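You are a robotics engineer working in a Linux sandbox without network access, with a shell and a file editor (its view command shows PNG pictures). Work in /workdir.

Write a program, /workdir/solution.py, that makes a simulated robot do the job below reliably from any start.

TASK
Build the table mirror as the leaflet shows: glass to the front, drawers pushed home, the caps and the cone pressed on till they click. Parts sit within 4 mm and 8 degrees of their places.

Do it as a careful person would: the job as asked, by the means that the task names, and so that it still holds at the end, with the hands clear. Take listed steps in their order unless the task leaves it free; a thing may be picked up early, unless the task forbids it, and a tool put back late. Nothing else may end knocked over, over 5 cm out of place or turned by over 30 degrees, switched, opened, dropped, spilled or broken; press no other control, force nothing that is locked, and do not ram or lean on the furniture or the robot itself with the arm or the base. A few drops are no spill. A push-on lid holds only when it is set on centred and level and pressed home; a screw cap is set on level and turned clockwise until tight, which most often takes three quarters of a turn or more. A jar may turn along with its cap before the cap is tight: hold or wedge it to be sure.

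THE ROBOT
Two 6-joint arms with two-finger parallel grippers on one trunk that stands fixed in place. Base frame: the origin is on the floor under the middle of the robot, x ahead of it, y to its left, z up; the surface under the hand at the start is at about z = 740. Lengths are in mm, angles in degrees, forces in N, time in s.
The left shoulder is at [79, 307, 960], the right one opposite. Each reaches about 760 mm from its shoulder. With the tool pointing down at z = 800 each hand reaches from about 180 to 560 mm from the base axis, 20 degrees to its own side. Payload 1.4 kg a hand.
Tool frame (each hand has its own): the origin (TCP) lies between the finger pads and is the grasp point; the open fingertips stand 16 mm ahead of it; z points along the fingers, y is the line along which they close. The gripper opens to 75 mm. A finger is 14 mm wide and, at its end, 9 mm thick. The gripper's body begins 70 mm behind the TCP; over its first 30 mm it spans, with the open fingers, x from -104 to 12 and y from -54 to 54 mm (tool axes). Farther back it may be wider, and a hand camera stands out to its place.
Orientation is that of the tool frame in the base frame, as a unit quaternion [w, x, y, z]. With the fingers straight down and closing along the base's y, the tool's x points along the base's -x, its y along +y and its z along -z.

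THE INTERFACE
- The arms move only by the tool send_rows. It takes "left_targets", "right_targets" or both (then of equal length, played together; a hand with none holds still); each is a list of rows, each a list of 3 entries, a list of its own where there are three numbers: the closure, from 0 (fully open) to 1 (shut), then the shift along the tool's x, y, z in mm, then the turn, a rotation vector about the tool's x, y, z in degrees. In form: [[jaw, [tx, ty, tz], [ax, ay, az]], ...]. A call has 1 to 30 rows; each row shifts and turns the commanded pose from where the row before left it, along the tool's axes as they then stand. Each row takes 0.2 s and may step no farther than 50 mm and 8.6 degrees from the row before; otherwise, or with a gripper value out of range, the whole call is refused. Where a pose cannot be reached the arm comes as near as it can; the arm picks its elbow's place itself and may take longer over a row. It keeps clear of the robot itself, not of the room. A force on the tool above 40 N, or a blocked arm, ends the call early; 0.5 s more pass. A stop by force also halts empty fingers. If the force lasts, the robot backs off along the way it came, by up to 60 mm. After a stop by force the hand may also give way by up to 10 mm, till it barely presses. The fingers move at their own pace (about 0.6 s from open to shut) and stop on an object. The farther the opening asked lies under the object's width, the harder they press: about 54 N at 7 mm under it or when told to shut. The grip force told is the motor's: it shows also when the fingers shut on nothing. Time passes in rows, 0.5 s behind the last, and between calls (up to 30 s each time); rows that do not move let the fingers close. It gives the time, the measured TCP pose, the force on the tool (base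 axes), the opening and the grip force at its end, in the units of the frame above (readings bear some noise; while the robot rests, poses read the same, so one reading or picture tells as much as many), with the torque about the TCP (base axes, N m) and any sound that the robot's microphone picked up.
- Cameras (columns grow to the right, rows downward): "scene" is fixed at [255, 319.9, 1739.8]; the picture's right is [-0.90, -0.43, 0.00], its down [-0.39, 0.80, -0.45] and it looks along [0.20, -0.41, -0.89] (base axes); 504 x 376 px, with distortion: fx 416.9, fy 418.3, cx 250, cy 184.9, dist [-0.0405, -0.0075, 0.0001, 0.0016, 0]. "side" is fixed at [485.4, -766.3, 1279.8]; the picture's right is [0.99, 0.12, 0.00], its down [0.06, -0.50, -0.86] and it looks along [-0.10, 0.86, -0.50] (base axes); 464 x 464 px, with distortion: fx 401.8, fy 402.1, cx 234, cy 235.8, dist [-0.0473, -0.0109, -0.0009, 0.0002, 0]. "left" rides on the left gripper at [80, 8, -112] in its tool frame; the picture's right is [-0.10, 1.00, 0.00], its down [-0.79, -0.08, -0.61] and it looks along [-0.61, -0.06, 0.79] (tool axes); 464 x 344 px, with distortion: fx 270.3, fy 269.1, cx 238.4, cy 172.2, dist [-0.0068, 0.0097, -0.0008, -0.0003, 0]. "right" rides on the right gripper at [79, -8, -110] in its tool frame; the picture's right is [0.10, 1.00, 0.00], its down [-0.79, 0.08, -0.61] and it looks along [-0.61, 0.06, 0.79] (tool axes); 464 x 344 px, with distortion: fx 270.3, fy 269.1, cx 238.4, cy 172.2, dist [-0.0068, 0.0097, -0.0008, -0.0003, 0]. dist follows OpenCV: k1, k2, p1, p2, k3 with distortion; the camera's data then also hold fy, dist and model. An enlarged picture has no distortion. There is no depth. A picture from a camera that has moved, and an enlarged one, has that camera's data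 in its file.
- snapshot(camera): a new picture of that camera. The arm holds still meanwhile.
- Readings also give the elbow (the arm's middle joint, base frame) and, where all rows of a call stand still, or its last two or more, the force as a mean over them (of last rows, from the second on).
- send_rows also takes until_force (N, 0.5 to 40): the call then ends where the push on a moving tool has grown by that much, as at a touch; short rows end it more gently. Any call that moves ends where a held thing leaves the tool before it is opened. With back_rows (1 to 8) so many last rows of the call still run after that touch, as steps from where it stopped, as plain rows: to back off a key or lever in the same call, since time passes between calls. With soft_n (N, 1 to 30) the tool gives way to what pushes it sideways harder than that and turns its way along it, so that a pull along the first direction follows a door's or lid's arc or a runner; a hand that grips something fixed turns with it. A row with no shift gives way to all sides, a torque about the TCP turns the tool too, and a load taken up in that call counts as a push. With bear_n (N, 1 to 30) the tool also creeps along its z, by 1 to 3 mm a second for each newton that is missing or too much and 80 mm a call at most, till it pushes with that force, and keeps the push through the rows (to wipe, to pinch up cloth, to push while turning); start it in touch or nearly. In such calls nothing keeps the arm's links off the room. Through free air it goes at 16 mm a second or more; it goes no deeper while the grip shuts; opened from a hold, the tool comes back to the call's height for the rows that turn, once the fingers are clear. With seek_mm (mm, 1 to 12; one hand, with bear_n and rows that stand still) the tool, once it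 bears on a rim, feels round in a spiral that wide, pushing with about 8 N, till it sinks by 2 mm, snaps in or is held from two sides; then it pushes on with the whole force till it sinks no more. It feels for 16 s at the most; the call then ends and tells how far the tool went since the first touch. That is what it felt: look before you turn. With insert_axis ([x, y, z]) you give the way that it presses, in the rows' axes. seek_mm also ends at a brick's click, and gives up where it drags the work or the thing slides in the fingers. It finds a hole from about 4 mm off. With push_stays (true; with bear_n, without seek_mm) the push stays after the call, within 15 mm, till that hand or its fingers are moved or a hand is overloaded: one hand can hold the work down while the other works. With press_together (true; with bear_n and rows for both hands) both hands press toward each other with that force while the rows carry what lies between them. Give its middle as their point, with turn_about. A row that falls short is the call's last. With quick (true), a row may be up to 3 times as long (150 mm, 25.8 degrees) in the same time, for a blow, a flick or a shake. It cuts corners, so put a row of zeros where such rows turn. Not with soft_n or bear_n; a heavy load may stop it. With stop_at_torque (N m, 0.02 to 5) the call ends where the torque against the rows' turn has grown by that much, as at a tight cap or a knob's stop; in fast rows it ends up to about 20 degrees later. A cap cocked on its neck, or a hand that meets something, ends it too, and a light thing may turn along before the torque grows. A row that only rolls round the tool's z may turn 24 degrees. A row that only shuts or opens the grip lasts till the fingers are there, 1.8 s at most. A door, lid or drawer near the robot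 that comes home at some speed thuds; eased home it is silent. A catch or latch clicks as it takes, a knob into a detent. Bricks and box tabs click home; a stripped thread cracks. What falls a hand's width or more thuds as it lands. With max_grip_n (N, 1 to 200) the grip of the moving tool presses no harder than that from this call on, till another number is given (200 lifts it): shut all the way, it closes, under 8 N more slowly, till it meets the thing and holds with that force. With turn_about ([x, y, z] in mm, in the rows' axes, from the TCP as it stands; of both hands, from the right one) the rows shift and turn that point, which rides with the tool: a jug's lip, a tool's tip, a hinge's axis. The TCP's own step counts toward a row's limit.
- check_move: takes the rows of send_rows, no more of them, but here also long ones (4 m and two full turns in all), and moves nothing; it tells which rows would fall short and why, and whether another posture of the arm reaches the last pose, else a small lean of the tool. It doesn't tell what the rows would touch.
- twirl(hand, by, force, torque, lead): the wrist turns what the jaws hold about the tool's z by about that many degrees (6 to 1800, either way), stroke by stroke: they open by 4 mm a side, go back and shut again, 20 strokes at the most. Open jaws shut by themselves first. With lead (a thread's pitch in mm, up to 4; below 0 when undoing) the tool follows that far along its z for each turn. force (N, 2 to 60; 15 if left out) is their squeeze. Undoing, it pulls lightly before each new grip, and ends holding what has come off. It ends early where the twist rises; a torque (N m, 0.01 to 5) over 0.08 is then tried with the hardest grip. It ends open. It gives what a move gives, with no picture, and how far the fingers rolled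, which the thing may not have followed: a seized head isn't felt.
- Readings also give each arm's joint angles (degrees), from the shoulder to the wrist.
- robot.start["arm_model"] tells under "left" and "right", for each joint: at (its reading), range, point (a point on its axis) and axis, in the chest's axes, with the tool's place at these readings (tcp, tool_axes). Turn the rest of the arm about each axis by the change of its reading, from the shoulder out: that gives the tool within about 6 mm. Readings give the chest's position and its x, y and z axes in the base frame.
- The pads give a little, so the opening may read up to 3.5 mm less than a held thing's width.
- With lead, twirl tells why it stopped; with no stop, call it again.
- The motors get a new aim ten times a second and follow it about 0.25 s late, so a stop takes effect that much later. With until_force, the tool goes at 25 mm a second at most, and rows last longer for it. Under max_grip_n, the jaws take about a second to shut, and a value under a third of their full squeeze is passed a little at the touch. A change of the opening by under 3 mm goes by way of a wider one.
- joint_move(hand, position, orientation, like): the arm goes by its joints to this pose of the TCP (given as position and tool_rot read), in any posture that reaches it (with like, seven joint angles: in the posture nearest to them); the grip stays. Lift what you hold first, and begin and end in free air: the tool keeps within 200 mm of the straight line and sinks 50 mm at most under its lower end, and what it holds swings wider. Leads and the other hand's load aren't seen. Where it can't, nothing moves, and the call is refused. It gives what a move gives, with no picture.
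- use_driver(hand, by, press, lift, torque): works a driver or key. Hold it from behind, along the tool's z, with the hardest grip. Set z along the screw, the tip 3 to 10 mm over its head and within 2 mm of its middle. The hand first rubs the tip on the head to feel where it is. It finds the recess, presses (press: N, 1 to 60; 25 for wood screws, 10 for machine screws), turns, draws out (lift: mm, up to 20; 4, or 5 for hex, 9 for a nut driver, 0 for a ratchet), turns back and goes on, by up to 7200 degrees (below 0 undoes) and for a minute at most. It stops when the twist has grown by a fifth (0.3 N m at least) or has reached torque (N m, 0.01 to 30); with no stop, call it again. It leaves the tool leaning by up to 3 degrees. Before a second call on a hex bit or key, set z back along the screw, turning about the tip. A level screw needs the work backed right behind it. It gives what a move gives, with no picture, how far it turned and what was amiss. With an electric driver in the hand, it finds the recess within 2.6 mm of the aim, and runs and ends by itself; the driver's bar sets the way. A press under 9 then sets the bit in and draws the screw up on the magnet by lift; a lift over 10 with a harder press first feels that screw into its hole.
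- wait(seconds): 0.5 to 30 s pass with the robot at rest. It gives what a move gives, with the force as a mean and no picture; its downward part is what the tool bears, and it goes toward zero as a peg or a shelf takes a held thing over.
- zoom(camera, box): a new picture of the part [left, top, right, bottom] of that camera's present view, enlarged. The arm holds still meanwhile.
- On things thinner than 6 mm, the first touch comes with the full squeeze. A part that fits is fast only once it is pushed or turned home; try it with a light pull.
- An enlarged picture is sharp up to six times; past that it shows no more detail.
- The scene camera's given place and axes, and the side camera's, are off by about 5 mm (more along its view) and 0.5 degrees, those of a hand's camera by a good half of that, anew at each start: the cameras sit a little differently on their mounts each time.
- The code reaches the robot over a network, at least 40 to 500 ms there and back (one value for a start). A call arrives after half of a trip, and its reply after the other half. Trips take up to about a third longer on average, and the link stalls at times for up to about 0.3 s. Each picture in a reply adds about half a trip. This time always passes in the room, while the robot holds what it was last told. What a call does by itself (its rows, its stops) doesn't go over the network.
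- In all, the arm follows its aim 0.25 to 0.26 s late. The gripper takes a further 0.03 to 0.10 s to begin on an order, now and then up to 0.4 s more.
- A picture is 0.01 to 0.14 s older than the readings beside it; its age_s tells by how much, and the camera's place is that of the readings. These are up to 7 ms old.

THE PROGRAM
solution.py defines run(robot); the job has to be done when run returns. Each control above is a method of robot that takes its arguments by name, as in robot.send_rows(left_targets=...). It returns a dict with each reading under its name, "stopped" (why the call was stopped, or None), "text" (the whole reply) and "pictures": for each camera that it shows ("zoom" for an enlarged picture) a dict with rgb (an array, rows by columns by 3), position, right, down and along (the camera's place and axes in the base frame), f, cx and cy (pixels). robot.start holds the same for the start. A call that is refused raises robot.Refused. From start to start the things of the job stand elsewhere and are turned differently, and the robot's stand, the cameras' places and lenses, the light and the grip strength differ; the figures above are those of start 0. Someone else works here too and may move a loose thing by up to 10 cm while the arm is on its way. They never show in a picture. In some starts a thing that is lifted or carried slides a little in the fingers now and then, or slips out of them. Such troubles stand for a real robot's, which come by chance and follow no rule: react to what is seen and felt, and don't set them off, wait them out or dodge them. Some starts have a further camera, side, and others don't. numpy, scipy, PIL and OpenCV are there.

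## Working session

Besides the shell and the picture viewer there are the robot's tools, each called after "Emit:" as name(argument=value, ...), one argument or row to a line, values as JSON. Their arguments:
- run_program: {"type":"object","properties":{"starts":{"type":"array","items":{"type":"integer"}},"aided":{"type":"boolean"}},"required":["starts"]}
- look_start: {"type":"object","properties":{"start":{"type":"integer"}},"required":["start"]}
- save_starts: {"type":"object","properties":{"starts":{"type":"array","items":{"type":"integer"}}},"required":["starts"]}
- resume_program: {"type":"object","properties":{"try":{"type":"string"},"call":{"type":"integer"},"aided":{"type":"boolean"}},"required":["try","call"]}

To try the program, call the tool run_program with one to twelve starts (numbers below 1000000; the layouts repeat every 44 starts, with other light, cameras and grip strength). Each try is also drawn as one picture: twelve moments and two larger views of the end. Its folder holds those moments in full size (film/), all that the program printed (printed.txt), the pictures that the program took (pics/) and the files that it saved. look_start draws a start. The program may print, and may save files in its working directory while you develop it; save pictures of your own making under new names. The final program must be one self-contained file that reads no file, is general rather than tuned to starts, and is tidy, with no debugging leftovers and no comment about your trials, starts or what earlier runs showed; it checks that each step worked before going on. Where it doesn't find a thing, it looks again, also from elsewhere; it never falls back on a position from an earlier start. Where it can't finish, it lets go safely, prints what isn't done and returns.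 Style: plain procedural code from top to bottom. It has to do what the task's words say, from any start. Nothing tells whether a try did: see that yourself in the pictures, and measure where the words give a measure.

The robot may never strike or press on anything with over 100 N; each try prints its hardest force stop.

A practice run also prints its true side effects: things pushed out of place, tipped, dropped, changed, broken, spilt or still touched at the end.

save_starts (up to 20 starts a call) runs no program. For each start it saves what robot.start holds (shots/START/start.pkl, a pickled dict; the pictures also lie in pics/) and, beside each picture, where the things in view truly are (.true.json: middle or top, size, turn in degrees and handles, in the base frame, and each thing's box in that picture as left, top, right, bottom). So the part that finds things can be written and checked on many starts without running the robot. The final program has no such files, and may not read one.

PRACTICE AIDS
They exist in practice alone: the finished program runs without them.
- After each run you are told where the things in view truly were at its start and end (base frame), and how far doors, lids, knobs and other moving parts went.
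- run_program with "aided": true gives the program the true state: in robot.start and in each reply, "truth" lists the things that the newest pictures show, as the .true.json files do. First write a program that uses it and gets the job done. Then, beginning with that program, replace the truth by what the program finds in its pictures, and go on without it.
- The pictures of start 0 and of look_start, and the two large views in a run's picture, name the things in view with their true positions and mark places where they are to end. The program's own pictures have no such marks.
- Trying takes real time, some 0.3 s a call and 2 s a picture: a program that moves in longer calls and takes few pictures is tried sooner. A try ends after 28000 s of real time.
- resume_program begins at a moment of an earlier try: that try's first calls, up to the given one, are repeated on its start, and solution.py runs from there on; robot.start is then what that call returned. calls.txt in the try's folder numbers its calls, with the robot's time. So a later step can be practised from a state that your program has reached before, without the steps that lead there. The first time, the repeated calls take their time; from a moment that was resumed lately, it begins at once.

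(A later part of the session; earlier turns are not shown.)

```bash
cd /workdir; cat src/job.py
```

```text
from plan import *

MOST_TROUBLES = 12
ROLL_GRIP, ROLL_PRESS = 2.5, 6

# ---------------------------------------------------------------- getting to know the table

def loose():
    """The things that should lie on the table, the big ones first."""
    names = ['chest', *DRAWERS, 'stand', 'mirror', 'post 1', 'post 2', 'dish', 'cone', 'cap 1', 'cap 2']
    return [name for name in names if name not in SEATED and name != HELD.get('name')]


def survey():
    """Park the arms and find the things with the fixed cameras."""
    park_both()
    names = loose()
    for camera in [camera for camera in ('scene', 'side') if camera in JOB['robot'].start['pictures']]:
        view = overview(camera) if names else None
        if view is not None:
            take_stock(view, names)
            note_elbow_room()
        names = [name for name in names if name not in PLACE]
    if 'board' not in PLACE:
        raise Trouble('the felt board is not found')


def calibrate(hand):
    """Learn where the hand and its camera truly are from looks at the board."""
    s, cov, good = SIDE[hand], None, 0
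    park(OTHER[hand])
    for x, y, heading, gap in ((190, -20, 15, 75), (70, -40, 55, 52), (170, -60, -20, 75), (120, 0, 35, 75), (220, -70, 0, 75)):
        T = viewpoint(hand, apply(PLACE['board'], (-s * x, y, 20)), (310, 340, 280), [-s * heading], (6, 16, 26))
        if T is None:
            continue
        ARM[hand]['gap'] = gap
        travel(hand, T)
        if good < 2:
            cov = tune_mount(hand, cov)
        good += look(hand) == 'found'
        if good == 3:
            ARM[hand]['tuned'] = True
            return
    raise Trouble(f'the {hand} camera cannot make out the board')


def require(*names):
    """Search with the hands' cameras for those of the things that the fixed cameras do not show."""
    for hand, s in SIDE.items():
        for x, y, heading in ((0, -60, 30), (0, 110, 50), (200, 110, 0), (200, -70, 0), (330, 0, -45), (-130, 0, 70)):
            missing = [name for name in names if name not in PLACE and name != HELD.get('name')]
            if not missing:
                return
            T = viewpoint(hand, apply(PLACE['board'], (-s * x, y, 0)), (300, 360), -s * (heading + np.array([0, 25, -25])))
            if T is not None and HELD.get('hand', hand) == hand:
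                go_to_look(hand, T)
                if look(hand) == 'found':
                    take_stock(JOB['views'][0], missing)
                    note_elbow_room()
    missing = [name for name in names if name not in PLACE and name != HELD.get('name')]
    if missing:
        PHANTOMS.clear()
        raise Trouble('not found: ' + ', '.join(missing))


def views_round(spot, headings, count):
    """Hands and poses for looking at a spot from different sides; the hand that is out already comes first."""
    hands, views = sorted(SIDE, key=lambda hand: -np.abs(read_joints(hand) - PARKED).max()), []
    for heading in headings:
        poses = ((hand, viewpoint(hand, spot, (260, 310, 380), heading + np.array([0, 12, -12]), (12, 24, 0, 36))) for hand in hands)
        views += [view for view in poses if view[1] is not None][:1]
        if len(views) == count:
            break
    return views


def go_to_look(hand, T):
    park(OTHER[hand])
    ARM[hand]['gap'] = 75
    travel(hand, T)


def examine(name):
    """Look closely, from two sides, at how a part lies."""
    spot, views = middle_of(*thing(name)), []
    for hand, T in views_round(spot, (30, -30, 70, -70, 0, 110, -110), 4):
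        if len(views) < 2 and not out_of_sight(hand, T, spot, [name]):
            go_to_look(hand, T)
            if look(hand, near=spot + (shape_of(name)['radius'] + 12) * box((-0.8, 0.8), (-0.8, 0.8), (-0.5, 0.5))) == 'found':
                views.append(JOB['views'][-1])
    UNSURE.discard(name)
    if views:
        seek(views, name, [(spot, UP)], True)
    if name not in PLACE:
        PHANTOMS.append(spot)
        raise Trouble(f'the {name} is not where it seemed to be')


# ---------------------------------------------------------------- taking and putting down

# the corners with which a part enters its seat
LEADING = {'drawer': box((-29, 29), (DRAWER_LENGTH,), (0, 31)), 'post': square((0, 0), 7, (0, 22)),
           'mirror': box((-80, 80), (0,), (-TAB_HALF,))}


def take(name, plan, lift=None):
    hand, way = plan['hand'], plan['way']

    def stops():
        part = PLACE[name] @ plan['turn']
        return stops_of(part, way, lift_of(name, part) if lift is None else lift)

    park(OTHER[hand])
    ARM[hand]['gap'] = opening(name, way)
    for _ in range(4):
        travel(hand, stops()[2])
        verdict = look(hand, name, apply(stops()[0], box((-25, 25), (-35, 35), (-15, 15))), True)
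        if verdict != 'found' and JOB.get('missed') != name:
            JOB['missed'] = name
            UNSURE.update({name} - {'chest'})
            raise Trouble(f'the {name} is not seen where it was')
        if np.less(gap_between(tool_pose(hand), stops()[2]), (9, 5)).all():
            break
    JOB['missed'] = None
    if reach_cost(hand, stops()) > plan['cost'] + 5:
        raise Trouble(f'the {name} lies too far out for this grip')
    ARM[hand]['way out'] = stops()[2]
    met = slide(hand, stops()[2] @ pose((0, 0, 3)), stops()[0] @ pose((0, 0, -7)), step=8, until_force=18)
    if not met:
        look(hand, name)
    held, lifted, _ = stops()
    if met or not move_to(hand, held, 5):
        UNSURE.update({name} - {'chest'})
        raise Trouble(f'the hand met something on its way to the {name}')
    play(hand, [[1.0, [0, 0, 0], [0, 0, 0]]], max_grip_n=40)
    if not max(way['width'] - 5.5, 1.0) < read_gap(hand) < way['width'] + 2.5:
        PHANTOMS.extend([middle_of(*thing(name))] * (verdict != 'found'))
        forget(name)
        raise Trouble(f'the fingers did not close on the {name}')
    off = inv(tool_pose(hand)) @ held
    off = pose(off[:3, 3] * (1, 0, 1), rotvec(off) * (0, 1, 0))
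    HELD.update(hand=hand, name=name, T=off @ inv(way['G']), taken=off @ inv(way['G']), way=way)
    forget(name)
    ARM[hand]['way out'] = lifted
    slide(hand, lifted, step=7)


def see_place(onto, near=()):
    """Look at the held part and its place; the chest is watched by the free hand too, whose view is the wider."""
    hand, place = HELD['hand'], 'chest' if onto else 'stand' if HELD['name'] == 'mirror' else 'board'
    unwatched = bool(onto) and look(OTHER[hand], 'chest', anew=True) != 'found'
    if look(hand, place, near, unwatched) != 'found' and unwatched:
        raise Trouble(f"the place for the {HELD['name']} is not where it was")
    if onto and len(near) and not unwatched:
        look_across(OTHER[hand], near)


def approach(goal, shift, onto=()):
    """Bring the held part before its goal, along -shift; goal gives the part's pose from what is known at the time."""
    hand, name = HELD['hand'], HELD['name']

    def tool():
        return shifted(goal(), shift + 6 * unit(shift)) @ inv(HELD['T'])

    park(OTHER[hand])
    travel(hand, stand_off(hand, tool()))
    if onto:
        watch(tool())
    see_place(onto)
    if (np.isinf(reach_cost(hand, stops_of(goal(), HELD['way'], shift)))
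            or place_room(hand, name, HELD['way'], goal(), shift, list(onto)) < 0):
        raise Trouble(f'the {name} cannot be put there as it lies in the fingers')
    travel(hand, tool())


def line_up(goal, shift, spots, onto=(), rough=False):
    """Hold the part clear of its goal by the shift, and correct by sight till these spots of it are true."""
    hand, out = HELD['hand'], unit(shift)
    for tries in range(4):
        see_place(onto, np.vstack([apply(goal(), spots), apply(held_pose(), spots)]))
        T = shifted(goal(), shift) @ inv(HELD['T'])
        ARM[hand]['way out'] = shifted(T, 3 * out)
        off = np.linalg.norm(np.cross(apply(held_pose(), spots) - apply(goal(), spots), out), axis=1).max()
        if tries == 3 or (off < 1.3 and tries) or (off < 3 and rough):
            return
        slide(hand, shifted(T, 3 * out), shifted(T, -2 * out), step=3)


def insert(part, shift, beyond, limit, radius):
    """Ease the held part to this pose, and so far beyond, circling at the mouth so that it does not catch there.

    A part that bears on a rim from above skids away from the shoulder, so the circle draws toward that.
    Ends where the arm stays behind by more than the limit; gives the way that the part has still to go.
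    """
    hand, T, out = HELD['hand'], part @ inv(HELD['T']), unit(shift)
    depth = np.linalg.norm(shift) - CLEAR
    u, inward = unit(np.cross(out, (1, 2, 3))), out[2] * toward_shoulder(hand, T)
    stops = [shifted(T, out * (depth + 2 - 6.5 * s) + inward * max(0.4, 3 * s - 1.2)
                     + radius * min(1, 6 * s, 6 - 6 * s) * (u * np.cos(19 * s) + np.cross(out, u) * np.sin(19 * s)))
             for s in np.linspace(0, 1, 22)]
    for left in np.linspace(max(depth - 7, -beyond), -beyond, 1 + int(np.ceil(max(depth - 9, 0) / 16))):
        lag = -push(hand, *stops, shifted(T, left * out)) @ out
        stops = []
        if lag > limit:
            break
    return left + lag


def hook_in(part):
    """Set the held dish into its ring: one edge first, along to the wall, then level. Gives the way still to go."""
    hand, T = HELD['hand'], part @ inv(HELD['T'])

    def tipped(toward, angle, shift, height):
        edge = part[:3, 3] + 22 * toward
        return motion(np.r_[shift * toward + height * UP, angle * np.cross(UP, toward)], edge) @ T

    ahead = unit(np.cross(T[:3, 1], UP))
    toward = max(ahead, -ahead, key=lambda way: margin_of(joints_for(hand, tipped(way, 9, -4, 2))))
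    path = ((9, -4, 8), (9, -4, 1), (9, 3.5, 1), (3, 3, 0.5), (0, 1.5, -1.5))
    return -1.5 - push(hand, *(tipped(toward, *stop) for stop in path), step=5)[2]


def let_go():
    """Take the push off the part, open the fingers and stand back."""
    hand, way = HELD['hand'], HELD['way']
    if ARM[hand].get('aim') is not None:
        slide(hand, tool_pose(hand), step=2)
    HELD.clear()
    ARM[hand]['way out'] = tool_pose(hand) @ way['back']
    set_gap(hand, way['width'] + 10)
    slide(hand, ARM[hand]['way out'], step=9)


def stand_mirror(seat, lift):
    """Ease the held mirror back into this seat of the stand; gives its pose there."""
    for aside in np.outer((0, 0, 1.5, -1.5), FRONT):
        line_up(lambda: PLACE['stand'] @ shifted(seat, aside), lift, LEADING['mirror'])
        if insert(PLACE['stand'] @ shifted(seat, aside), lift, 1.5, 5, 1.5) < 7:
            return PLACE['stand'] @ seat
        slide(HELD['hand'], ARM[HELD['hand']]['way out'], step=4)
    raise Trouble('the mirror does not go back into the stand')


def roll_upright(part):
    """Hold a cap that lies on its dome so lightly that it turns between the pads, and draw it along till its mouth is down."""
    hand, T = HELD['hand'], part @ inv(HELD['T'])
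    way = unit(np.cross(T[:3, 1], UP))
    way *= -np.sign(way @ part[:3, 2]) * (tilt_of(part) / 4 + 5)
    play(hand, [[1.0, [0, 0, 0], [0, 0, 0]]], max_grip_n=ROLL_GRIP)
    push(hand, shifted(T, -ROLL_PRESS * UP), shifted(T, way - ROLL_PRESS * UP))
    return shifted(part, way)


def put_down(goal):
    hand, name, lift = HELD['hand'], HELD['name'], lift_of(HELD['name'], goal)
    approach(lambda: goal, lift)
    if name == 'mirror':
        goal = stand_mirror(inv(PLACE['stand']) @ goal, lift)
    else:
        low = shifted(goal, max(2 - over_ground(hand_at(hand, goal @ inv(HELD['T']), read_gap(hand))[:2]), 0) * UP)
        line_up(lambda: low, lift, shape_of(name)['corners'], rough=True)
        push(hand, shifted(low, 0.8 * lift) @ inv(HELD['T']), shifted(low, -1.5 * UP) @ inv(HELD['T']))
        if kind_of(name) == 'cap' and tilt_of(goal) > 45:
            goal = roll_upright(goal)
    let_go()
    PLACE[name] = goal
    settle_on(name, goal, leeway(name, 2, 2) + spread(0, 0, 1, 0.5, 0.5, 0))
    if tilt_of(goal) > 3:
        examine(name)
    elif look(hand, name, apply(goal, shape_of(name)['corners']), True) in ('gone', 'unclear'):
        raise Trouble(f'the {name} does not stand where it was put')


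def put_by(name, avoid=None):
    """Put a part, which may be in the hand already, at a free place and facing the robot as far as may be."""
    if HELD and HELD['name'] != name:
        put_by(HELD['name'], avoid)
    goals, costs = spare_poses(name, avoid)
    plan = None if lies_flat(name) else plan_carry(name, goals, costs + askew(goals) * (kind_of(name) not in ROUND), 20 * UP)
    plan = plan or (plan_rescue(name) if name != 'chest' else None)
    if plan is None:
        JOB['cramped'] = True
        raise Trouble(f'the {name} cannot be put by')
    if not HELD:
        take(name, plan)
    put_down(plan['goal'])


def fetch(name, goals, costs, shift, onto=()):
    """Take a part so that it can be brought to one of the goals, putting it by on the way if need be."""
    if HELD and HELD['name'] != name:
        put_by(HELD['name'], lane_of(PLACE['chest']) if onto else None)
    for detours in range(5):
        plan = plan_carry(name, goals, costs, shift, onto)
        awkward = plan is None or (plan['cost'] > np.min(costs) + 7 and not detours)
        detour = plan_detour(name, goals, costs, shift, onto) if awkward else None
        if detour and (plan is None or detour['cost'] + 2 < plan['cost']):
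            plan = detour
        if plan is None and (lies_flat(name) or not detours and (HELD or kind_of(name) not in STAND_SEATS)):
            put_by(name)
            continue
        if plan is None:
            break
        if not HELD:
            take(name, plan)
        if plan is not detour:
            return plan['goal']
        put_down(plan['goal'])
    JOB['cramped'] = bool(onto)
    raise Trouble(f'the {name} cannot be brought to its place')


# ---------------------------------------------------------------- checking the parts on the chest

SURE = 0.45     # the score from which one view of a part is enough
# how a part may lie off its seat (spreads along and about the chest's axes)
PLAY = {'drawer': (0.7, 4, 0.25, 0.3, 0.3, 0.7), 'cone': (2, 2, 2, 3, 3, 0.01), 'dish': (2, 2, 1.5, 4, 4, 0.01),
        'post': (1, 1, 3, 1.5, 1.5, 1), 'mirror': (4, 0.8, 1.5, 2, 1, 0.7), 'cap': (2, 2, 2.5, 3, 3, 0.01)}
# how far off its seat it may be seen
GOOD_ENOUGH = {'drawer': (4, 2, 4), 'cone': (4, 4, 5), 'dish': (3.5, 3.5, 3), 'post': (4, 4, 4), 'mirror': (2.5, 5, 5), 'cap': (4.5, 4.5, 6)}


def seat_near(name, at):
    """The seat for a part that is nearest to this pose on the chest."""
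    seats = [seat @ turn for seat in seats_of(name) for turn in twins(name)]
    return min(seats, key=lambda seat: sum(gap_between(seat, at)))


def settled(name, at):
    """The seat of a part that was measured at this pose; the mirror and the drawers keep what they have of their play."""
    seat = seat_near(name, at)
    free = {'mirror': (1, 0, 0), 'drawer': (0, at[1, 3] < seat[1, 3], 0)}.get(kind_of(name), 0)
< truncated lines 333-351 >
...s = yaw_of(PLACE['chest']) + np.array([90, 55, 125, 20, 160, -90, -55, -125, -10, -170])
    for hand, T in [(hand, None)] * bool(hand) + views_round(apply(PLACE['chest'], (0, 0, 80)), headings, 3):
        unsure = [name for name, (score, at) in best.items() if score < SURE or not sits_well(name, at)]
        if not unsure:
            break
        if T is not None:
            go_to_look(hand, T)
        near = np.vstack([apply(PLACE[name], shape_of(name)['corners']) for name in unsure])
        verdict = look(hand, 'chest', near, True)
        if verdict == 'gone' and T is not None:
            raise Trouble('the chest is not where it was')
        for name in unsure * (verdict == 'found'):
            at, score, plain = measure(name, SEATED[name], spread(*PLAY[kind_of(name)]))
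            if score > SURE and kind_of(name) == 'post' and name not in DONE:
                check_fork(name, PLACE['chest'] @ at)
            if score > max(best[name][0], FOUND):
                best[name] = score, at
            elif plain:
                absent.add(name)
    for name, (score, at) in best.items():
        if at is None and name in absent:
            unseat(name)
        elif at is None or sits_well(name, at):
            set_on_chest(name, SEATED[name] if at is None else settled(name, at))
            DONE.add(name)
        else:
            set_on_chest(name, at)
            DONE.discard(name)
    amiss = [name for name in names if name not in DONE]
    if amiss:
        raise Trouble('not well seated: ' + ', '.join(amiss))


# ---------------------------------------------------------------- the leaflet's steps

def in_lane(chest, names, margin):
    """Those of the loose parts that lie in the room which the work needs round the chest, or within a margin of it."""
    lane = lane_of(chest)[:, None, :2]
    return [name for name in names if name in PLACE and name not in SEATED
            and np.linalg.norm(lane - apply(PLACE[name], shape_of(name)['probes'])[:, :2], axis=2).min() < margin]


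def set_chest():
    """Stand the chest where the work on it is easy, with the dish out of the way; elsewhere, if it was cramped."""
    cramped = JOB.pop('cramped', False)
    for name in in_lane(PLACE['chest'], DRAWERS, 9)[:cramped * (JOB['troubles'] % 2)]:
        return put_by(name, lane_of(PLACE['chest']))
    JOB['tight'] += [PLACE['chest']] * cramped
    poses, costs = chest_places()
    present = np.inf if tilt_of(PLACE['chest']) > 2 or cramped else chest_costs(PLACE['chest'][None], -1)[0] + crowding(PLACE['chest'])
    stays = present <= costs.min() + (20 if SEATED else 4)
    best = PLACE['chest'] if stays else poses[costs.argmin()]
    for name in in_lane(best, ['dish'], 22):
        put_by(name, lane_of(best))
    if not stays:
        near = alike(poses, best, 0.2, 25) & (costs < costs.min() + 3)
        JOB['tight'].append(best)     # unless the chest gets there
        put_down(fetch('chest', poses[near], costs[near], 20 * UP))
        JOB['tight'].pop()


def went_in(name, part, shift, attempt):
    """Try to put the held part in its seat; a cap or the cone is pressed on till it clicks."""
    hand, kind = HELD['hand'], kind_of(name)
    JOB['heard'] = ''
    if kind == 'drawer':
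        room = min(distance_between(finger, thing('chest')) for finger in hand_at(hand, part @ inv(HELD['T']), 58)[:2])
        return insert(part, shift, np.clip(1.2 * room - 3, -6, 8), 2.8 + 0.4 * attempt, 1.6) < 9
    if kind == 'dish':
        return hook_in(part) < 1.3 + attempt
    left = insert(part, shift, 1.5, 4, min(1.6 + 0.5 * attempt, 3) if kind != 'mirror' else 0.4)
    if kind in ('post', 'mirror'):
        return left < 7
    for press in (3.5, 5.5, 7.5, 9.5):
        if left < DEPTH[kind] - 2 and 'snap' not in JOB['heard']:
            push(hand, shifted(part, -press * UP) @ inv(HELD['T']))
    return 'snap' in JOB['heard'] or (left < 2.5 and attempt > 0)


def slide_mirror(hand, x):
    """Slide the held mirror, which is so far off the middle, along its tabs."""
    if abs(x) > 0.7:
        move_to(hand, shifted(tool_pose(hand), 1.5 * UP - x * PLACE['chest'][:3, 0]), 1.5, 0.8)


def bring(name, seat):
    """Fetch a part, put it in its seat and let go of it; gives the hand that did so."""
    kind = kind_of(name)
    spots = LEADING.get(kind, circle(shape_of(name)['half'][0], 0, n=8))
    onto = ['chest'] + [n for n in SEATED if kind in ('mirror', 'cap') and kind_of(n) in ('post', 'mirror') and n != name]
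    unseat(name)
    entry, shift = entry_of(name, seat)
    goals = PLACE['chest'] @ entry @ twins(name)
    goal = fetch(name, goals, np.zeros(len(goals)), PLACE['chest'][:3, :3] @ shift, onto)
    entry = entry @ twins(name)[np.abs(goals - goal).sum(axis=(1, 2)).argmin()]
    hand = HELD['hand']
    closing = unit((inv(PLACE['chest']) @ goal @ inv(HELD['T']))[:3, 1] * (1, 1, 0))
    across = {'drawer': (1, 0, 0), 'mirror': (-1, 0, 0)}.get(kind, closing)
    other = unit(np.cross(shift, across))
    approach(lambda: PLACE['chest'] @ entry, PLACE['chest'][:3, :3] @ shift, onto)
    for attempt, (a, b) in enumerate([(0, 0), (0, 0), (0, 2), (0, -2), (1.5, 0), (-1.5, 0), (0, 4), (0, -4)]):
        aside = pose(a * np.array(across) + b * other * (0.6 if kind == 'drawer' else 1))
        line_up(lambda: PLACE['chest'] @ aside @ entry, PLACE['chest'][:3, :3] @ shift, spots, onto)
        if attempt and name != 'mirror' and gap_between(HELD['taken'], HELD['T'])[1] > 12:     # wrenched round in the fingers
            break
        if went_in(name, PLACE['chest'] @ aside @ entry, PLACE['chest'][:3, :3] @ shift, attempt):
            if name == 'mirror':
                see_place(onto, apply(held_pose(), spots))
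                slide_mirror(hand, (inv(PLACE['chest']) @ held_pose())[0, 3])
            at = inv(PLACE['chest']) @ held_pose()
            set_on_chest(name, shifted(seat, (0, (at - seat)[1, 3], 0)) if kind == 'drawer' else entry)
            let_go()
            if kind in ('cone', 'cap') and JOB['heard'].rfind('snap') <= JOB['heard'].rfind('pop'):
                raise Trouble(f'the {name} has not clicked on')
            return hand
        slide(hand, ARM[hand]['way out'], step=4)
    put_by(name)
    raise Trouble(f'the {name} does not go into its seat')


def plan_push(name):
    """The best hand, and its pose in the drawer's frame, for pushing on the drawer's knob with shut fingers."""
    home, options = PLACE['chest'] @ seats_of(name)[0], [(np.inf, None, None)]
    for aside, pitch, lean in [(0, 54, 0), *box((-90, -65, 65, 90), (0, 18, 34), (0, 15, 30))]:
        G = pose((0, 0, 17), (lean, 0, 0)) @ tool_down((0, 0, 0), 90 + aside, pitch) @ pose((0, 0, -11))
        G = shifted(G, (0, -13 - apply(G, box((-7, 7), (-10, 10), (7, 15)))[:, 1].max(), 0))
        stops = [home @ shifted(G, (0, 3, 0))] + [PLACE[name] @ shifted(G, (0, -14, z)) for z in (0, 25)]
        for hand in SIDE:
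            cost = reach_cost(hand, stops) + np.abs(joints_for(hand, stops[1]) - read_joints(hand)).max() / 50 + abs(lean - 15) / 40
            if cost < min(options, key=lambda option: option[0])[0] and room_round(hand_at(hand, stops[0], 0), [name]) > 1.5:
                room = min(min(room_round(hand_at(hand, T, 0)[2:]), trunk_room(hand, T), arm_room(hand, T),
                               over_ground(hand_at(hand, T, 0)[2:]) - 6,
                               room_round(hand_at(hand, T, 0)[:2], ['chest', *SEATED])) for T in stops)
                options.append((cost + room_cost(room), hand, G))
    cost, hand, G = min(options, key=lambda option: option[0])
    if np.isinf(cost):
        JOB['cramped'] = True
        raise Trouble(f'the {name} cannot be reached to push it home')
    return hand, G


def see_drawer(hand, name):
    """Measure a drawer that stands out of its bay."""
    if look(hand, 'chest', apply(PLACE[name], box((-36, 36), (-15, 25), (0, 40))), True) != 'found':
        raise Trouble('the chest is not where it was')
    at, score, _ = measure(name, SEATED[name], spread(0.8, 5, 1.5, 3, 0.4, 0.8))
    if score < FOUND:
        unseat(name)
        raise Trouble(f'the {name} is not seen in its bay')
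    set_on_chest(name, at)


def push_home(name):
    """Push a drawer by its knob to its stop; the light chest may give way a little."""
    home = seats_of(name)[0]
    hand, G = plan_push(name)
    park(OTHER[hand])
    ARM[hand]['gap'] = 0
    travel(hand, PLACE[name] @ shifted(G, (0, -20, 22)))
    if look(hand, 'chest', anew=True) in ('gone', 'unclear'):
        raise Trouble('the chest is not where it was')
    ARM[hand]['way out'] = PLACE[name] @ shifted(G, (0, -20, 22))
    slide(hand, PLACE[name] @ shifted(G, (0, -14, 0)), step=6)
    move_to(hand, PLACE[name] @ shifted(G, (0, -7, 0)), 4)
    out = max((home - SEATED[name])[1, 3], 0)
    for y in np.linspace(-out, 3 + min(JOB['troubles'], 3), int(out / 20) + 2)[1:]:
        if push(hand, PLACE['chest'] @ home @ shifted(G, (0, y, 0))) @ PLACE['chest'][:3, 1] > 7:
            break
    set_on_chest(name, home)
    slide(hand, PLACE[name] @ shifted(G, (0, -14, 0)), PLACE[name] @ shifted(G, (0, -20, 22)), step=6)


def in_bay(name):
    """Whether a drawer lies deep enough in its bay to be pushed home."""
    at = inv(PLACE['chest'] @ seats_of(name)[0]) @ PLACE[name]
    return abs(at[0, 3]) < 5 and -62 < at[1, 3] < 4 and abs(at[2, 3]) < 11 and np.linalg.norm(rotvec(at)) < 14


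def fit_drawer(name):
    if name not in SEATED:
        see_drawer(bring(name, seats_of(name)[0]), name)
    push_home(name)
    inspect([name])


def centre_mirror():
    """Slide the mirror along its tabs to the middle."""
    seat, x = seats_of('mirror')[0], SEATED['mirror'][0, 3]
    unseat('mirror')
    plan = plan_carry('mirror', (PLACE['chest'] @ seat)[None], 0, UP, ['chest', *SEATED])
    if plan is None:
        raise Trouble('the mirror cannot be reached')
    take('mirror', dict(plan, turn=np.eye(4)), 0.5 * UP)
    slide_mirror(plan['hand'], x)
    set_on_chest('mirror', seat)
    let_go()


def fit_mirror():
    seat = seats_of('mirror')[0]
    off = (inv(PLACE['chest']) @ PLACE['mirror'] - seat)[:3] if 'mirror' in PLACE else np.inf
    if (np.abs(off) < [(0.2, 0.2, 0.2, 13), (0.2, 0.2, 0.2, 4), (0.2, 0.2, 0.2, 4)]).all():
        set_on_chest('mirror', inv(PLACE['chest']) @ PLACE['mirror'])
        centre_mirror()
    else:
        bring('mirror', seat)
    inspect(['mirror'])


def waiting(kind):
    return [name for name in PARTS if kind_of(name) == kind and name not in DONE]


def vacant(kind):
    """The seats for this kind of part in which none is done."""
    taken = [SEATED[name][0, 3] for name in DONE if kind_of(name) == kind]
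    return [seat for seat in SEATS[kind] if all(abs(x - seat[0, 3]) > 30 for x in taken)]


def bother(name, seat):
    """How ill it suits to go on with this part and seat.

    What is begun comes first, then what has fallen, then what is easy; but the farther socket comes before the nearer, whose post would bar the way.
    """
    if name == HELD.get('name') or (name in SEATED and gap_between(SEATED[name], seat)[0] < 60):
        return -1000.0
    if lies_flat(name):
        return -500.0
    if kind_of(name) in ROUND:
        return np.linalg.norm((PLACE[name] - PLACE['chest'] @ seat)[:2, 3])
    entry, shift = entry_of(name, seat)
    errand = name, PLACE['chest'] @ entry @ twins(name), 0, PLACE['chest'][:3, :3] @ shift, ['chest']
    plan = plan_carry(*errand) or plan_detour(*errand)
    cost = plan['cost'] if plan else 1000
    return cost - (kind_of(name) == 'post') * np.linalg.norm(apply(PLACE['chest'], seat[:3, 3]) - PLACE.get('stand', seat)[:3, 3]) / 10


def next_step():
    """Do the first step of the leaflet that is still open; tells whether there was one."""
    kind = next((kind for kind in ('drawer', 'cone', 'dish', 'post', 'mirror', 'cap') if waiting(kind)), None)
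    if HELD.get('name') == 'chest':
        put_by('chest')
    require('chest', *waiting(kind))
    for name in sorted(UNSURE & set(PLACE)):
        examine(name)
    for name in DRAWERS:
        if name in PLACE and name not in SEATED and in_bay(name):
            set_on_chest(name, inv(PLACE['chest']) @ PLACE[name])
    if waiting('post') and set(SEATED) <= DONE | set(DRAWERS) and JOB.pop('chest unset', False):
        set_chest()
    elif kind == 'drawer':
        fit_drawer(min(waiting(kind), key=lambda name: bother(name, seats_of(name)[0])))
    elif kind == 'mirror':
        fit_mirror()
    elif kind:
        name, seat = min(((name, seat) for name in waiting(kind) for seat in vacant(kind)), key=lambda pair: bother(*pair))
        inspect([name], bring(name, seat))
    else:
        inspect(PARTS[1:])
    return kind is not None


def recover():
    """Get the hands out of the way and take a new look at everything."""
    command('wait', seconds=1.0)
    if HELD and not still_held():
        HELD.clear()
    for hand in SIDE:
        way_out = ARM[hand].pop('way out', None)
        if way_out is not None:
            set_gap(hand, ARM[hand]['gap'])
            slide(hand, way_out, step=6)
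        if np.abs(read_joints(hand) - PARKED).max() > 4 and tool_pose(hand)[2, 3] < 960:
            slide(hand, raised(hand, tool_pose(hand), np.clip(990 - tool_pose(hand)[2, 3], 0, 90)), step=10)
    survey()
    for hand in SIDE:
        if not ARM[hand].get('tuned'):
            calibrate(hand)
    JOB['chest unset'] = True


def lay_down():
    """Lower what is held, however it lies in the fingers, on to the freest place in reach, and let go of it."""
    hand, name = HELD['hand'], HELD['name']
    corners = apply(held_pose(), shape_of(name)['corners'])
    parts = np.array([shifted(held_pose(), spot - np.r_[corners.mean(axis=0)[:2], corners[:, 2].min()])
                      for spot in board_poses(20, (0,))[:, :3, 3]])
    tools = parts @ inv(HELD['T'])
    T = tools[(reach_cost(hand, [tools, along(tools, 30 * UP)]) - np.minimum(free_room(name, parts), 50)).argmin()]
    travel(hand, shifted(T, 30 * UP))
    slide(hand, shifted(T, -2 * UP), step=3, until_force=8)
    let_go()


def wind_up():
    """Put down what is still held and take the hands away."""
    for action in (recover, lambda: HELD and put_by(HELD['name']), lambda: HELD and lay_down(), recover):
        try:
            action()
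        except SETBACKS as trouble:
            print('Trouble:', trouble)


def run(robot):
    cv2.setNumThreads(1)
    begin(robot)
    most_done = 0
    while JOB['troubles'] < MOST_TROUBLES:
        try:
            recover()
            while next_step():
                if len(DONE) > most_done:
                    most_done, JOB['troubles'] = len(DONE), 0
            park_both()
            print('The mirror is built.')
            return
        except SETBACKS as trouble:
            print('Trouble:', trouble)
            JOB['troubles'] += 1
    wind_up()
    print('Not done:', ', '.join(name for name in PARTS[1:] if name not in DONE) or 'the last check')
```

```bash
cd /workdir; cat src/plan.py
```

```text
from move import *


# ---------------------------------------------------------------- choosing hand, grip and place

DRAWER_OUT = 42.0     # how far a drawer still stands out when the fingers let go of it
CLEAR = 7.0           # how far before its seat's mouth a part is lined up
DEPTH = {'drawer': DRAWER_LENGTH - DRAWER_OUT, 'cone': 7.2, 'dish': 4.0, 'post': 22.0, 'mirror': FORK_DEPTH, 'cap': CAP_DEPTH}


def grip(at, heading, pitch, width, cost, seats=True, back=48):
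    """A way to hold a part, with the pads' middle at a point of it; the hand stands back so far to look."""
    return {'G': tool_down(at, heading, pitch) @ pose((0, 0, -3)), 'pitch': pitch, 'width': width, 'cost': cost,
            'seats': seats, 'back': pose((0, 0, -back))}


def tips_of(pitch):
    """The fingers' lowest corner, from the pads' middle."""
    return apply(tool_down((0, 0, 0), 0, pitch), (7 * np.sign(pitch), 0, 13))


def grips_of(kind):
    if kind == 'chest':
        return [grip(at + (68,), heading, pitch, 22.4, abs(pitch - 10) / 30 + (heading % 180 == 0) * 0.6)
                for at in SOCKETS for heading in (0, 90, 180, 270) for pitch in (-12, 0, 12, 24, 36)]
    if kind == 'drawer':
        return ([grip((0, 4 + pitch / 4, 21), 90, pitch, 58, abs(pitch - 30) / 20 + max(21 - pitch, 0) / 3, back=72 - pitch / 3)
                 for pitch in range(-6, 45, 6)]
                + [grip((0, y, 17), heading, pitch, 58, abs(pitch - 15) / 30 + abs(y - 45) / 60, False)
                   for y in (18, 45, 72) for heading in (90, -90) for pitch in (-12, 0, 15, 30, 40)]
                + [grip(at, heading + turn, pitch, 3, 3, False) for turn in (0, 180) for pitch in (0, 15, 30, 40)
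                   for at, heading in (((0, 88.5, 24), 0), ((-27.5, 45, 24), 90), ((27.5, 45, 24), 90))])
    if kind == 'post':
        return [grip((0, 0, 66), heading, pitch, 13.8, abs(pitch - 24) / 20 + heading / 900)
                for heading in (0, 90) for pitch in (0, 12, 24, 36, 48)]
    if kind == 'mirror':
        return [grip(rot((0, side * angle, 0)) @ (0, 0, 46), 90 + 90 * side, pitch, 9.8, abs(angle) / 40 + (pitch < 0) * 0.5)
                for side in (-1, 1) for pitch, angle in ((-30, 0), (-30, -25), (-15, 0), (0, 0), (15, 0), (30, 0), (30, 25),
                                                         (45, 20), (45, 40), (56, 40))]
    tips, width = {'dish': (6.5, 44.2), 'cone': (3.5, 23.8), 'cap': (2.0, 26.6)}[kind]
    return [grip((0, 0, tips) - tips_of(pitch) * (pitch > 25, 0, 1), 0, pitch, width, abs(pitch - 12) / 25)
            for pitch in (-12, -5, 3, 12, 22, 30, 37, 44)]


GRIPS = {kind_of(name): grips_of(kind_of(name)) for name in PARTS}


# how far up its axis a part that lies anyhow may be taken, and the directions across it, each as long as it is wide
SPANS = {'dish': ([(0, 0, 9)], circle(44, 0)), 'cone': ([(0, 0, 5)], circle(23.7, 0)), 'cap': ([(0, 0, 8)], circle(26.5, 0)),
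         'post': (box((0,), (0,), (58, 16, 92)), [(13.8, 0, 0), (-13.8, 0, 0), (0, 13.8, 0), (0, -13.8, 0)]),
         'drawer': ([(0, 42, 16)], [(58, 0, 0), (-58, 0, 0), (0, 0, 31.2), (0, 0, -31.2)])}


def rough_turns(name):
    """The turns in which a part that lies anyhow may be taken, with their costs: a post swings round as the fingers close."""
    angles = np.array((0, -17, 17, -34, 34) if kind_of(name) == 'post' and lies_flat(name) else (0,))
    part = PLACE[name]
    return np.array([inv(part) @ motion(np.r_[0, 0, 0, angle * UP], middle_of(*thing(name))) @ part for angle in angles]), (angles / 16) ** 2


def rough_grips(name):
    """The ways in reach to take a part however it lies: across it, with the fingertips just clear of what it lies on."""
    part, ways = PLACE[name], []
    ats, spans = SPANS.get(kind_of(name), ([], []))
    for (k, at), span, pitch in product(enumerate(ats), spans, range(-40, 57, 8)):
        y, width = part[:3, :3] @ unit(span), np.linalg.norm(span)
        T = tool_down(apply(part, at), np.degrees(np.arctan2(-y[0], y[1])), pitch, np.degrees(np.arcsin(y[2])))
        T = shifted(T @ pose((0, 0, -3)), 5 * UP)
        turned_tools = part @ rough_turns(name)[0] @ inv(part) @ T
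        if abs(y[2]) < 0.4 and any(np.isfinite(reach_cost(hand, [turned_tools] * 2)).any() for hand in SIDE):
            fingers = gripper_at(T, width + 20, 'hulls')[:2]
            room = min(over_ground(fingers), room_round(fingers, set(PLACE) - set(TOPS)))
            ways.append(dict(grip(at, 0, pitch, width, abs(pitch - 8) / 30 + 8 * abs(y[2]) + 3 * bool(k), kind_of(name) == 'post' and not k),
                             G=inv(part) @ shifted(T, np.clip(3.5 - room, 0, 8) * UP)))
    return ways


def twins(name):
    """The turns of a part that leave it the same."""
    step = 15 if kind_of(name) in ROUND else 180 if kind_of(name) == 'post' else 360
    return np.array([pose(turn=(0, 0, yaw)) for yaw in range(0, 360, step)])


def pick_turns(name):
    """The turns in which a part may be taken, with their costs.

    The mirror may rock into the grip; a small part may be taken aslant, and then higher up for the lower finger's sake.
    """
    leans = np.array({'mirror': (0, 5, 9, 12, 15), 'cone': (0, -10, 10), 'cap': (0, -10, 10)}.get(kind_of(name), (0,)))
    rise = 0.4 * UP * (name != 'mirror')
    turns = np.array([twin @ pose(rise * abs(lean), (lean, 0, 0)) for lean in leans for twin in twins(name)])
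    return turns, np.repeat((leans / 6) ** 2, len(twins(name)))


def lift_of(name, T):
    """The shift that frees a part at pose T."""
    if name == 'mirror':
        return T[..., :3, 2] * np.where(T[..., 2, 3:] > FELT_Z + 100, FORK_DEPTH + CLEAR, 22)
    return UP * (27 if kind_of(name) == 'post' else 20)


def opening(name, way):
    return min(75, way['width'] + (38 if name == 'mirror' or (kind_of(name) == 'post' and lies_flat(name)) else 20))


def along(T, shift):
    out = np.array(T)
    out[..., :3, 3] += shift
    return out


def reach_cost(hand, poses):
    """Cost of coming near the joints' limits, the trunk or the table, and of a stretched arm, which is unsteady."""
    joints = [joints_for(hand, T) for T in poses]
    margin = np.min([margin_of(q) for q in joints], axis=0)
    stretch = np.maximum(44 - np.minimum(joints[0][..., 2], joints[1][..., 2]), 0)
    corners = np.array([ARM[hand]['mount'][:, 3], (11, -58, -62, 1), (11, 58, -62, 1), (12, 0, 0, 1)]).T
    by_trunk = tool_down((250, 60 * SIDE[hand], 790), 0, 10)
    misread = max(((by_trunk - forward(hand, joints_for(hand, by_trunk))) @ corners)[0].mean() - 3, 0)
    room = np.min([np.maximum(T[..., 0, :] @ corners - misread - (190, 176, 176, 176), T[..., 2, :] @ corners - 873).min(axis=-1)
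                   for T in poses], axis=0)
    lowest = np.array([(-104, -54, -68, 1), (-104, 54, -68, 1), ARM[hand]['mount'] @ (0, -13, 0, 1), ARM[hand]['mount'] @ (0, -13, -26, 1)]).T
    aloft = (poses[0][..., 2, :] @ lowest).min(axis=-1) > FELT_Z + 8
    cost = (np.maximum(14 - margin, 0) ** 2 + np.maximum(14 - room, 0) ** 2 + 1.5 * stretch ** 2) / 40
    return np.where((margin > 0) & (room > 0) & aloft, cost, np.inf)


def stops_of(part, way, shift):
    """Tool poses at a part's pose (or poses): holding it, with it shifted clear, and standing back from it."""
    T = part @ way['G']
    return T, along(T, shift), T @ way['back']


def room_cost(room):
    return np.inf if room < 2.5 else max(14 - room, 0) ** 2 / 25


def out_of_sight(hand, T, spot, but):
    """Whether another thing stands between the spot and the camera of the hand at T."""
    eye = apply(T, ARM[hand]['mount'][:3, 3])
    return any(hidden_by(shape, at, eye, spot[None], grow)[0] for shape, at, grow in screens(but, 4.0))


def pick_room(hand, name, way, part):
    stops = stops_of(part, way, lift_of(name, part))
    room = min(min(room_round(hand_at(hand, T, gap), [name]), arm_room(hand, T), trunk_room(hand, T),
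                   over_ground(hand_at(hand, T, 0)[2:]) - 6)
               for T, gap in zip(stops + stops[:1], (opening(name, way), way['width'], opening(name, way), way['width'])))
    return min(room, 6) if out_of_sight(hand, stops[2], stops[0][:3, 3], [name]) else room


def place_room(hand, name, way, part, shift, onto):
    stops, shape, own = stops_of(part, way, shift), shape_of(name), body_of(name)
    hands = [hand_at(hand, T, min(75, way['width'] + 10)) for T in stops]
    room = min(min(room_round(pieces[2:], own), arm_room(hand, T, own), trunk_room(hand, T), over_ground(pieces[2:]) - 6,
                   room_round(pieces[:2], own + onto), room_round(pieces[:2], own) + 7 * bool(onto))
               for T, pieces in zip(stops, hands))
    holders = onto + list(SEATED) if onto else ['stand'] * (name == 'mirror')
    room = min(room, room_round([(shape, part), (shape, along(part, shift))], own + holders))
    screened = out_of_sight(hand, stops[1], part[:3, 3] + shift, own + ['chest', 'post 1', 'post 2'] * bool(onto))
    return min(room, 4) if screened else room


def reach_table(name, parts, shift, ways):
    """Cost of reaching each pose of a part with each hand and grip."""
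    return np.array([[reach_cost(hand, stops_of(parts, way, shift)) for way in ways] for hand in SIDE])


def plan_carry(name, goals, costs, shift, onto=(), then=None, rough=False):
    """The best hand, grip, turn to take the part in and goal to bring it to (along -shift), or None.

    then gives a further cost for a goal; it is asked only about the promising ones.
    After troubles, chance has a say, so that the same one is not met again.
    """
    in_hand, rough = HELD.get('name') == name, rough or lies_flat(name)
    ways = [HELD['way']] if in_hand else rough_grips(name) if rough else GRIPS[kind_of(name)]
    ways = [way for way in ways if way['seats'] or not onto]
    if not ways or not len(goals):
        return None
    if in_hand:
        turns, taking = [np.eye(4)], np.array([[[0.0 if hand == HELD['hand'] else np.inf]] for hand in SIDE])
    else:
        turns, turn_costs = rough_turns(name) if rough else pick_turns(name)
        starts = PLACE[name] @ turns
        taking = reach_table(name, starts, lift_of(name, starts), ways) + turn_costs + [[way['cost']] for way in ways]
        taking += np.random.default_rng(JOB['troubles']).random(taking.shape) * min(JOB['troubles'], 3)
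    leaving = reach_table(name, goals, shift, ways) + costs
    checked, asked = set(), []
    while len(checked) < (1200 if rough else 400):
        total = taking.min(axis=2) + leaving.min(axis=2)
        h, w = np.unravel_index(total.argmin(), total.shape)
        hand, i, j = list(SIDE)[h], taking[h, w].argmin(), leaving[h, w].argmin()
        if np.isinf(total[h, w]):
            break
        if not in_hand and ('take', h, w, i) not in checked:
            checked.add(('take', h, w, i))
            taking[h, w, i] += room_cost(pick_room(hand, name, ways[w], starts[i]))
        elif ('leave', h, w, j) not in checked:
            checked.add(('leave', h, w, j))
            leaving[h, w, j] += room_cost(place_room(hand, name, ways[w], goals[j], shift, list(onto)))
        elif then and j not in asked:
            asked.append(j)
            further = max(then(goals[j]) - costs[j] - 1.5, 0)
            leaving[:, :, alike(goals, goals[j], 0.1, 35)] += min(further, 5)
            leaving[:, :, j] += max(further - 5, 0)
            if len(asked) == 15:
                leaving[:, :, np.setdiff1d(np.arange(len(goals)), asked)] = np.inf
        else:
            return {'hand': hand, 'way': ways[w], 'turn': turns[i], 'goal': goals[j], 'cost': total[h, w]}
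    return None


def free_room(name, poses, but=(), outline_pts=None):
    """How far a part at each pose would lie from the other things; below 0 where it is off the board."""
    cell, corner, board = 3.0, np.array([-420.0, -330.0]), inv(PLACE['board'])
    free = np.ones((220, 280), np.uint8)
    for other in PLACE:
        if other not in ('board', name, *but):
            pts = (apply(board @ PLACE[other], shape_of(other)['corners'])[:, :2] - corner) / cell
            cv2.fillConvexPoly(free, cv2.convexHull(pts.round().astype(np.int32)), 0)
    distance = np.minimum(cv2.distanceTransform(free, cv2.DIST_L2, 5), 300) * cell
    own = shape_of(name)['probes'] if outline_pts is None else outline_pts
    own = own[np.unique(np.round(apply(poses[0], own)[:, :2] / 12), axis=0, return_index=True)[1]]
    pts = ((board @ poses)[:, :2] @ np.c_[own, np.ones(len(own))].T).transpose(0, 2, 1)
    i, j = np.clip((pts - corner) / cell, 0, (279, 219)).round().astype(int).transpose(2, 0, 1)
    off_board = (np.abs(pts) > (294, 144)).any(axis=(1, 2))
    return np.where(off_board & (outline_pts is None), -1, distance[j, i].min(axis=1))


def board_poses(step, yaws):
    spots = box(np.arange(-270, 271, step), np.arange(-120, 121, step), (0,))
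    return PLACE['board'] @ np.array([pose(p, (0, 0, yaw)) for p in spots for yaw in yaws])


LANE = box(np.linspace(-110, 110, 20), np.linspace(-175, 55, 20), (0,))     # what the work needs round the chest


def lane_of(chest):
    return apply(chest, LANE)


def entry_of(name, seat):
    """Where the hand lets go of a part that goes to this seat, and the shift that has it clear of the seat."""
    clear = DEPTH[kind_of(name)] + CLEAR
    return (seat @ pose((0, -DRAWER_OUT - BAY_SUNK, 3)), FRONT * clear) if name in DRAWERS else (seat, UP * clear)


def work_costs(chests):
    """Cost of reaching all the open seats for each pose of the chest."""
    total = 0
    for name in [name for name in PARTS[1:] if name not in SEATED and name in PLACE]:
        ways = [way for way in GRIPS[kind_of(name)] if way['seats']]
        turns, turn_costs = pick_turns(name)
        starts = PLACE[name] @ turns
        taking = (reach_table(name, starts, lift_of(name, starts), ways) + turn_costs).min(axis=2)
        if kind_of(name) not in STAND_SEATS or lies_flat(name):
            taking = np.minimum(taking, 5)
        entry, shift = entry_of(name, seats_of(name)[-name.endswith('2')])
        goals = chests[:, None] @ entry @ twins(name)[::1 + (kind_of(name) in ROUND)]
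        leaving = reach_table(name, goals, chests[:, None, :3, :3] @ shift, ways).min(axis=3)
        total = total + np.minimum((leaving + (taking + [way['cost'] for way in ways])[:, :, None]).min(axis=(0, 1)), 60)
    return total


def askew(poses):
    """Cost of facing away from the robot."""
    return 3 * (1 + poses[:, 1, 0]) + 25 * np.maximum(poses[:, 1, 0] + 0.45, 0)


def chest_costs(poses, least_room, extra=0):
    """How ill each pose of the chest suits the work: all seats should be in easy reach, with room in front."""
    room = free_room('chest', poses, ['dish', *SEATED])
    by_drawers = free_room('chest', poses, [name for name in PLACE if name not in DRAWERS or name in SEATED])
    lane = free_room('chest', poses, ['dish', *DRAWERS, *SEATED], LANE)
    in_front = sum(free_room('chest', poses, [n for n in PLACE if n != name or n in SEATED], LANE) < 3 for name in DRAWERS)
    costs = np.where(room < least_room, np.inf, np.maximum(22 - room, 0) ** 2 / 40 + np.maximum(45 - by_drawers, 0) ** 2 / 100
                     + (lane < 3) * 5 + 2 * in_front ** 2 + askew(poses) + extra
                     + np.maximum(210 - poses[:, 0] @ (0, -185, 0, 1), 0) ** 2 / 40 * (not DONE >= set(DRAWERS)))
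    chosen = np.argsort(costs)[:min(500, np.isfinite(costs).sum())]
    work = np.full(len(poses), np.inf)
    work[chosen] = work_costs(poses[chosen])
    return costs + work


def crowding(chest):
    """What the stand and the small parts add to the cost of bringing the drawers to a chest at this pose."""
    places, total = dict(PLACE), 0
    for name in ['dish', *DRAWERS, *SEATED]:
        PLACE.pop(name, None)
    PLACE['chest'], ways = chest, [way for way in GRIPS['drawer'] if way['seats']]
    for name in [name for name in DRAWERS if name not in SEATED]:
        entry, shift = entry_of(name, seats_of(name)[0])
        goal, shift, best = chest @ entry, chest[:3, :3] @ shift, 60
        costs = reach_table(name, goal[None], shift, ways)[..., 0] + [way['cost'] for way in ways]
        for h, w in zip(*np.unravel_index(np.argsort(costs, axis=None), costs.shape)):
            if costs[h, w] < best - 0.5:
                best = min(best, costs[h, w] + room_cost(place_room(list(SIDE)[h], name, ways[w], goal, shift, ['chest'])))
        total += best - min(costs.min(), 60)
    PLACE.update(places)
    return total


def chest_places():
    """Poses for the chest on the board, with their costs; places that have proved cramped, or are by a fallen part, cost more."""
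    poses = board_poses(12, range(-60, 61, 10))
    distances = (np.linalg.norm(poses[:, :2, 3] - middle_of(*thing(name))[:2] + (40, 0), axis=1) for name in filter(lies_flat, PLACE))
    costs = chest_costs(poses, 5, sum(np.maximum(260 - distance, 0) / 6 for distance in distances)
                        + sum(12 * alike(poses, cramped, 0.3, 40) for cramped in JOB['tight']))
    asked = np.zeros(len(poses), bool)
    for _ in range(25):
        if asked[costs.argmin()]:
            break
        near = alike(poses, poses[costs.argmin()], 0.1, 18) & ~asked
        costs[near] += crowding(poses[costs.argmin()])
        asked |= near
    return poses[asked], costs[asked]


def whereabouts(name):
    return held_pose() if HELD.get('name') == name else PLACE[name]


def spare_poses(name, avoid=None):
    """Free poses for putting a part by, on the board or in the stand, with their costs."""
    kind = kind_of(name)
    if kind == 'mirror':
        poses = np.array([PLACE['stand'] @ STAND_SEATS[kind][0] @ turn for turn in (np.eye(4), ABOUT) if 'stand' in PLACE]).reshape(-1, 4, 4)
        room = np.array([room_round([(shape_of(name), T)], [name, 'stand']) for T in poses])
    else:
        poses = board_poses(30, (0,) if kind in ROUND else range(0, 360, 30))
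        room = free_room(name, poses, SEATED if name == 'chest' else ())
    middles = (poses @ np.r_[shape_of(name)['middle'], 1])[:, :3]
    costs = np.maximum(30 - room, 0) ** 2 / 100 + np.linalg.norm(middles - middle_of(shape_of(name), whereabouts(name)), axis=1) / 150
    if avoid is not None and kind != 'mirror':
        distance = np.linalg.norm(middles[:, None, :2] - avoid[None, :, :2], axis=2).min(axis=1)
        costs += np.clip(shape_of(name)['radius'] + 22 - distance, 0, 40) / 2
    keep = room > 8
    return (poses[keep][:, None] @ twins(name)).reshape(-1, 4, 4), np.repeat(costs[keep], len(twins(name)))


RIGHTS_ITSELF = {'drawer': 42, 'dish': 45, 'cone': 24, 'cap': 30}     # the tilt from which a part falls back on its foot


def plan_rescue(name):
    """A plan to put a part by as upright as can be; else across the arm's reach, where the wrist can right it next."""
    shape, now, safe = shape_of(name), whereabouts(name), RIGHTS_ITSELF.get(kind_of(name), 0)
    tilt, goals, costs = tilt_of(now), [], []
    options = {(min(angle, tilt), tuple(unit(np.cross(now[:3, 2], UP) + 0.05 * now[:3, 0]))) for angle in (0, safe / 2, safe, 100, 180)}
    if tilt > 160 and kind_of(name) == 'dish':
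        options = [(left, s * np.cross(UP, toward_shoulder(hand, now))) for left in (90, 102) for s in (-1, 1) for hand in SIDE]
    for left, axis in options:
        T = pose(turn=(tilt - left) * np.array(axis)) @ now
        T = shifted(T, -np.r_[middle_of(shape, T)[:2], apply(T, shape['corners'])[:, 2].min()])
        poses = board_poses(40, range(0, 360, 15)) @ T
        room = free_room(name, poses)
        poses, room = poses[room > 15], room[room > 15]
        outward = poses[:, :2, 3] - np.c_[np.full(len(poses), BASE_X), np.sign(poses[:, 1, 3]) * BASE_Y]
        reach, lengthwise = np.linalg.norm(outward, axis=1), np.abs(np.sum(unit(outward) * poses[:, :2, 2], axis=1))
        goals.append(poses)
        costs.append(np.maximum(60 - room, 0) ** 2 / 400 + np.abs(reach - 380) / 60
                     + (left / 15 if left <= safe else 10 + left / 30 + 6 * lengthwise * (kind_of(name) != 'cap')))
    return plan_carry(name, np.vstack(goals), np.concatenate(costs), 20 * UP, rough=True)


def plan_detour(name, goals, costs, shift, onto=()):
    """A plan to put the part by where it can be taken again for one of the goals."""
    poses, spare_costs = spare_poses(name)
    if not len(poses) or lies_flat(name):
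        return None
    ways = [way for way in GRIPS[kind_of(name)] if way['seats'] or not onto]
    onward = (reach_table(name, goals, shift, ways) + costs).min(axis=2) + [way['cost'] for way in ways]
    onward = (reach_table(name, poses, lift_of(name, poses), ways) + onward[:, :, None]).min(axis=(0, 1))
    if kind_of(name) in ROUND:
        onward = np.repeat(onward.reshape(-1, len(twins(name))).min(axis=1), len(twins(name)))

    def then(spot):
        places, held = dict(PLACE), dict(HELD)
        PLACE[name] = spot
        HELD.clear()
        plan = plan_carry(name, goals, costs, shift, onto)
        PLACE.pop(name)
        PLACE.update(places)
        HELD.update(held)
        return plan['cost'] + spare_costs[np.abs(poses - spot).sum(axis=(1, 2)).argmin()] if plan else np.inf

    return plan_carry(name, poses, spare_costs + onward, 20 * UP, then=then)
```

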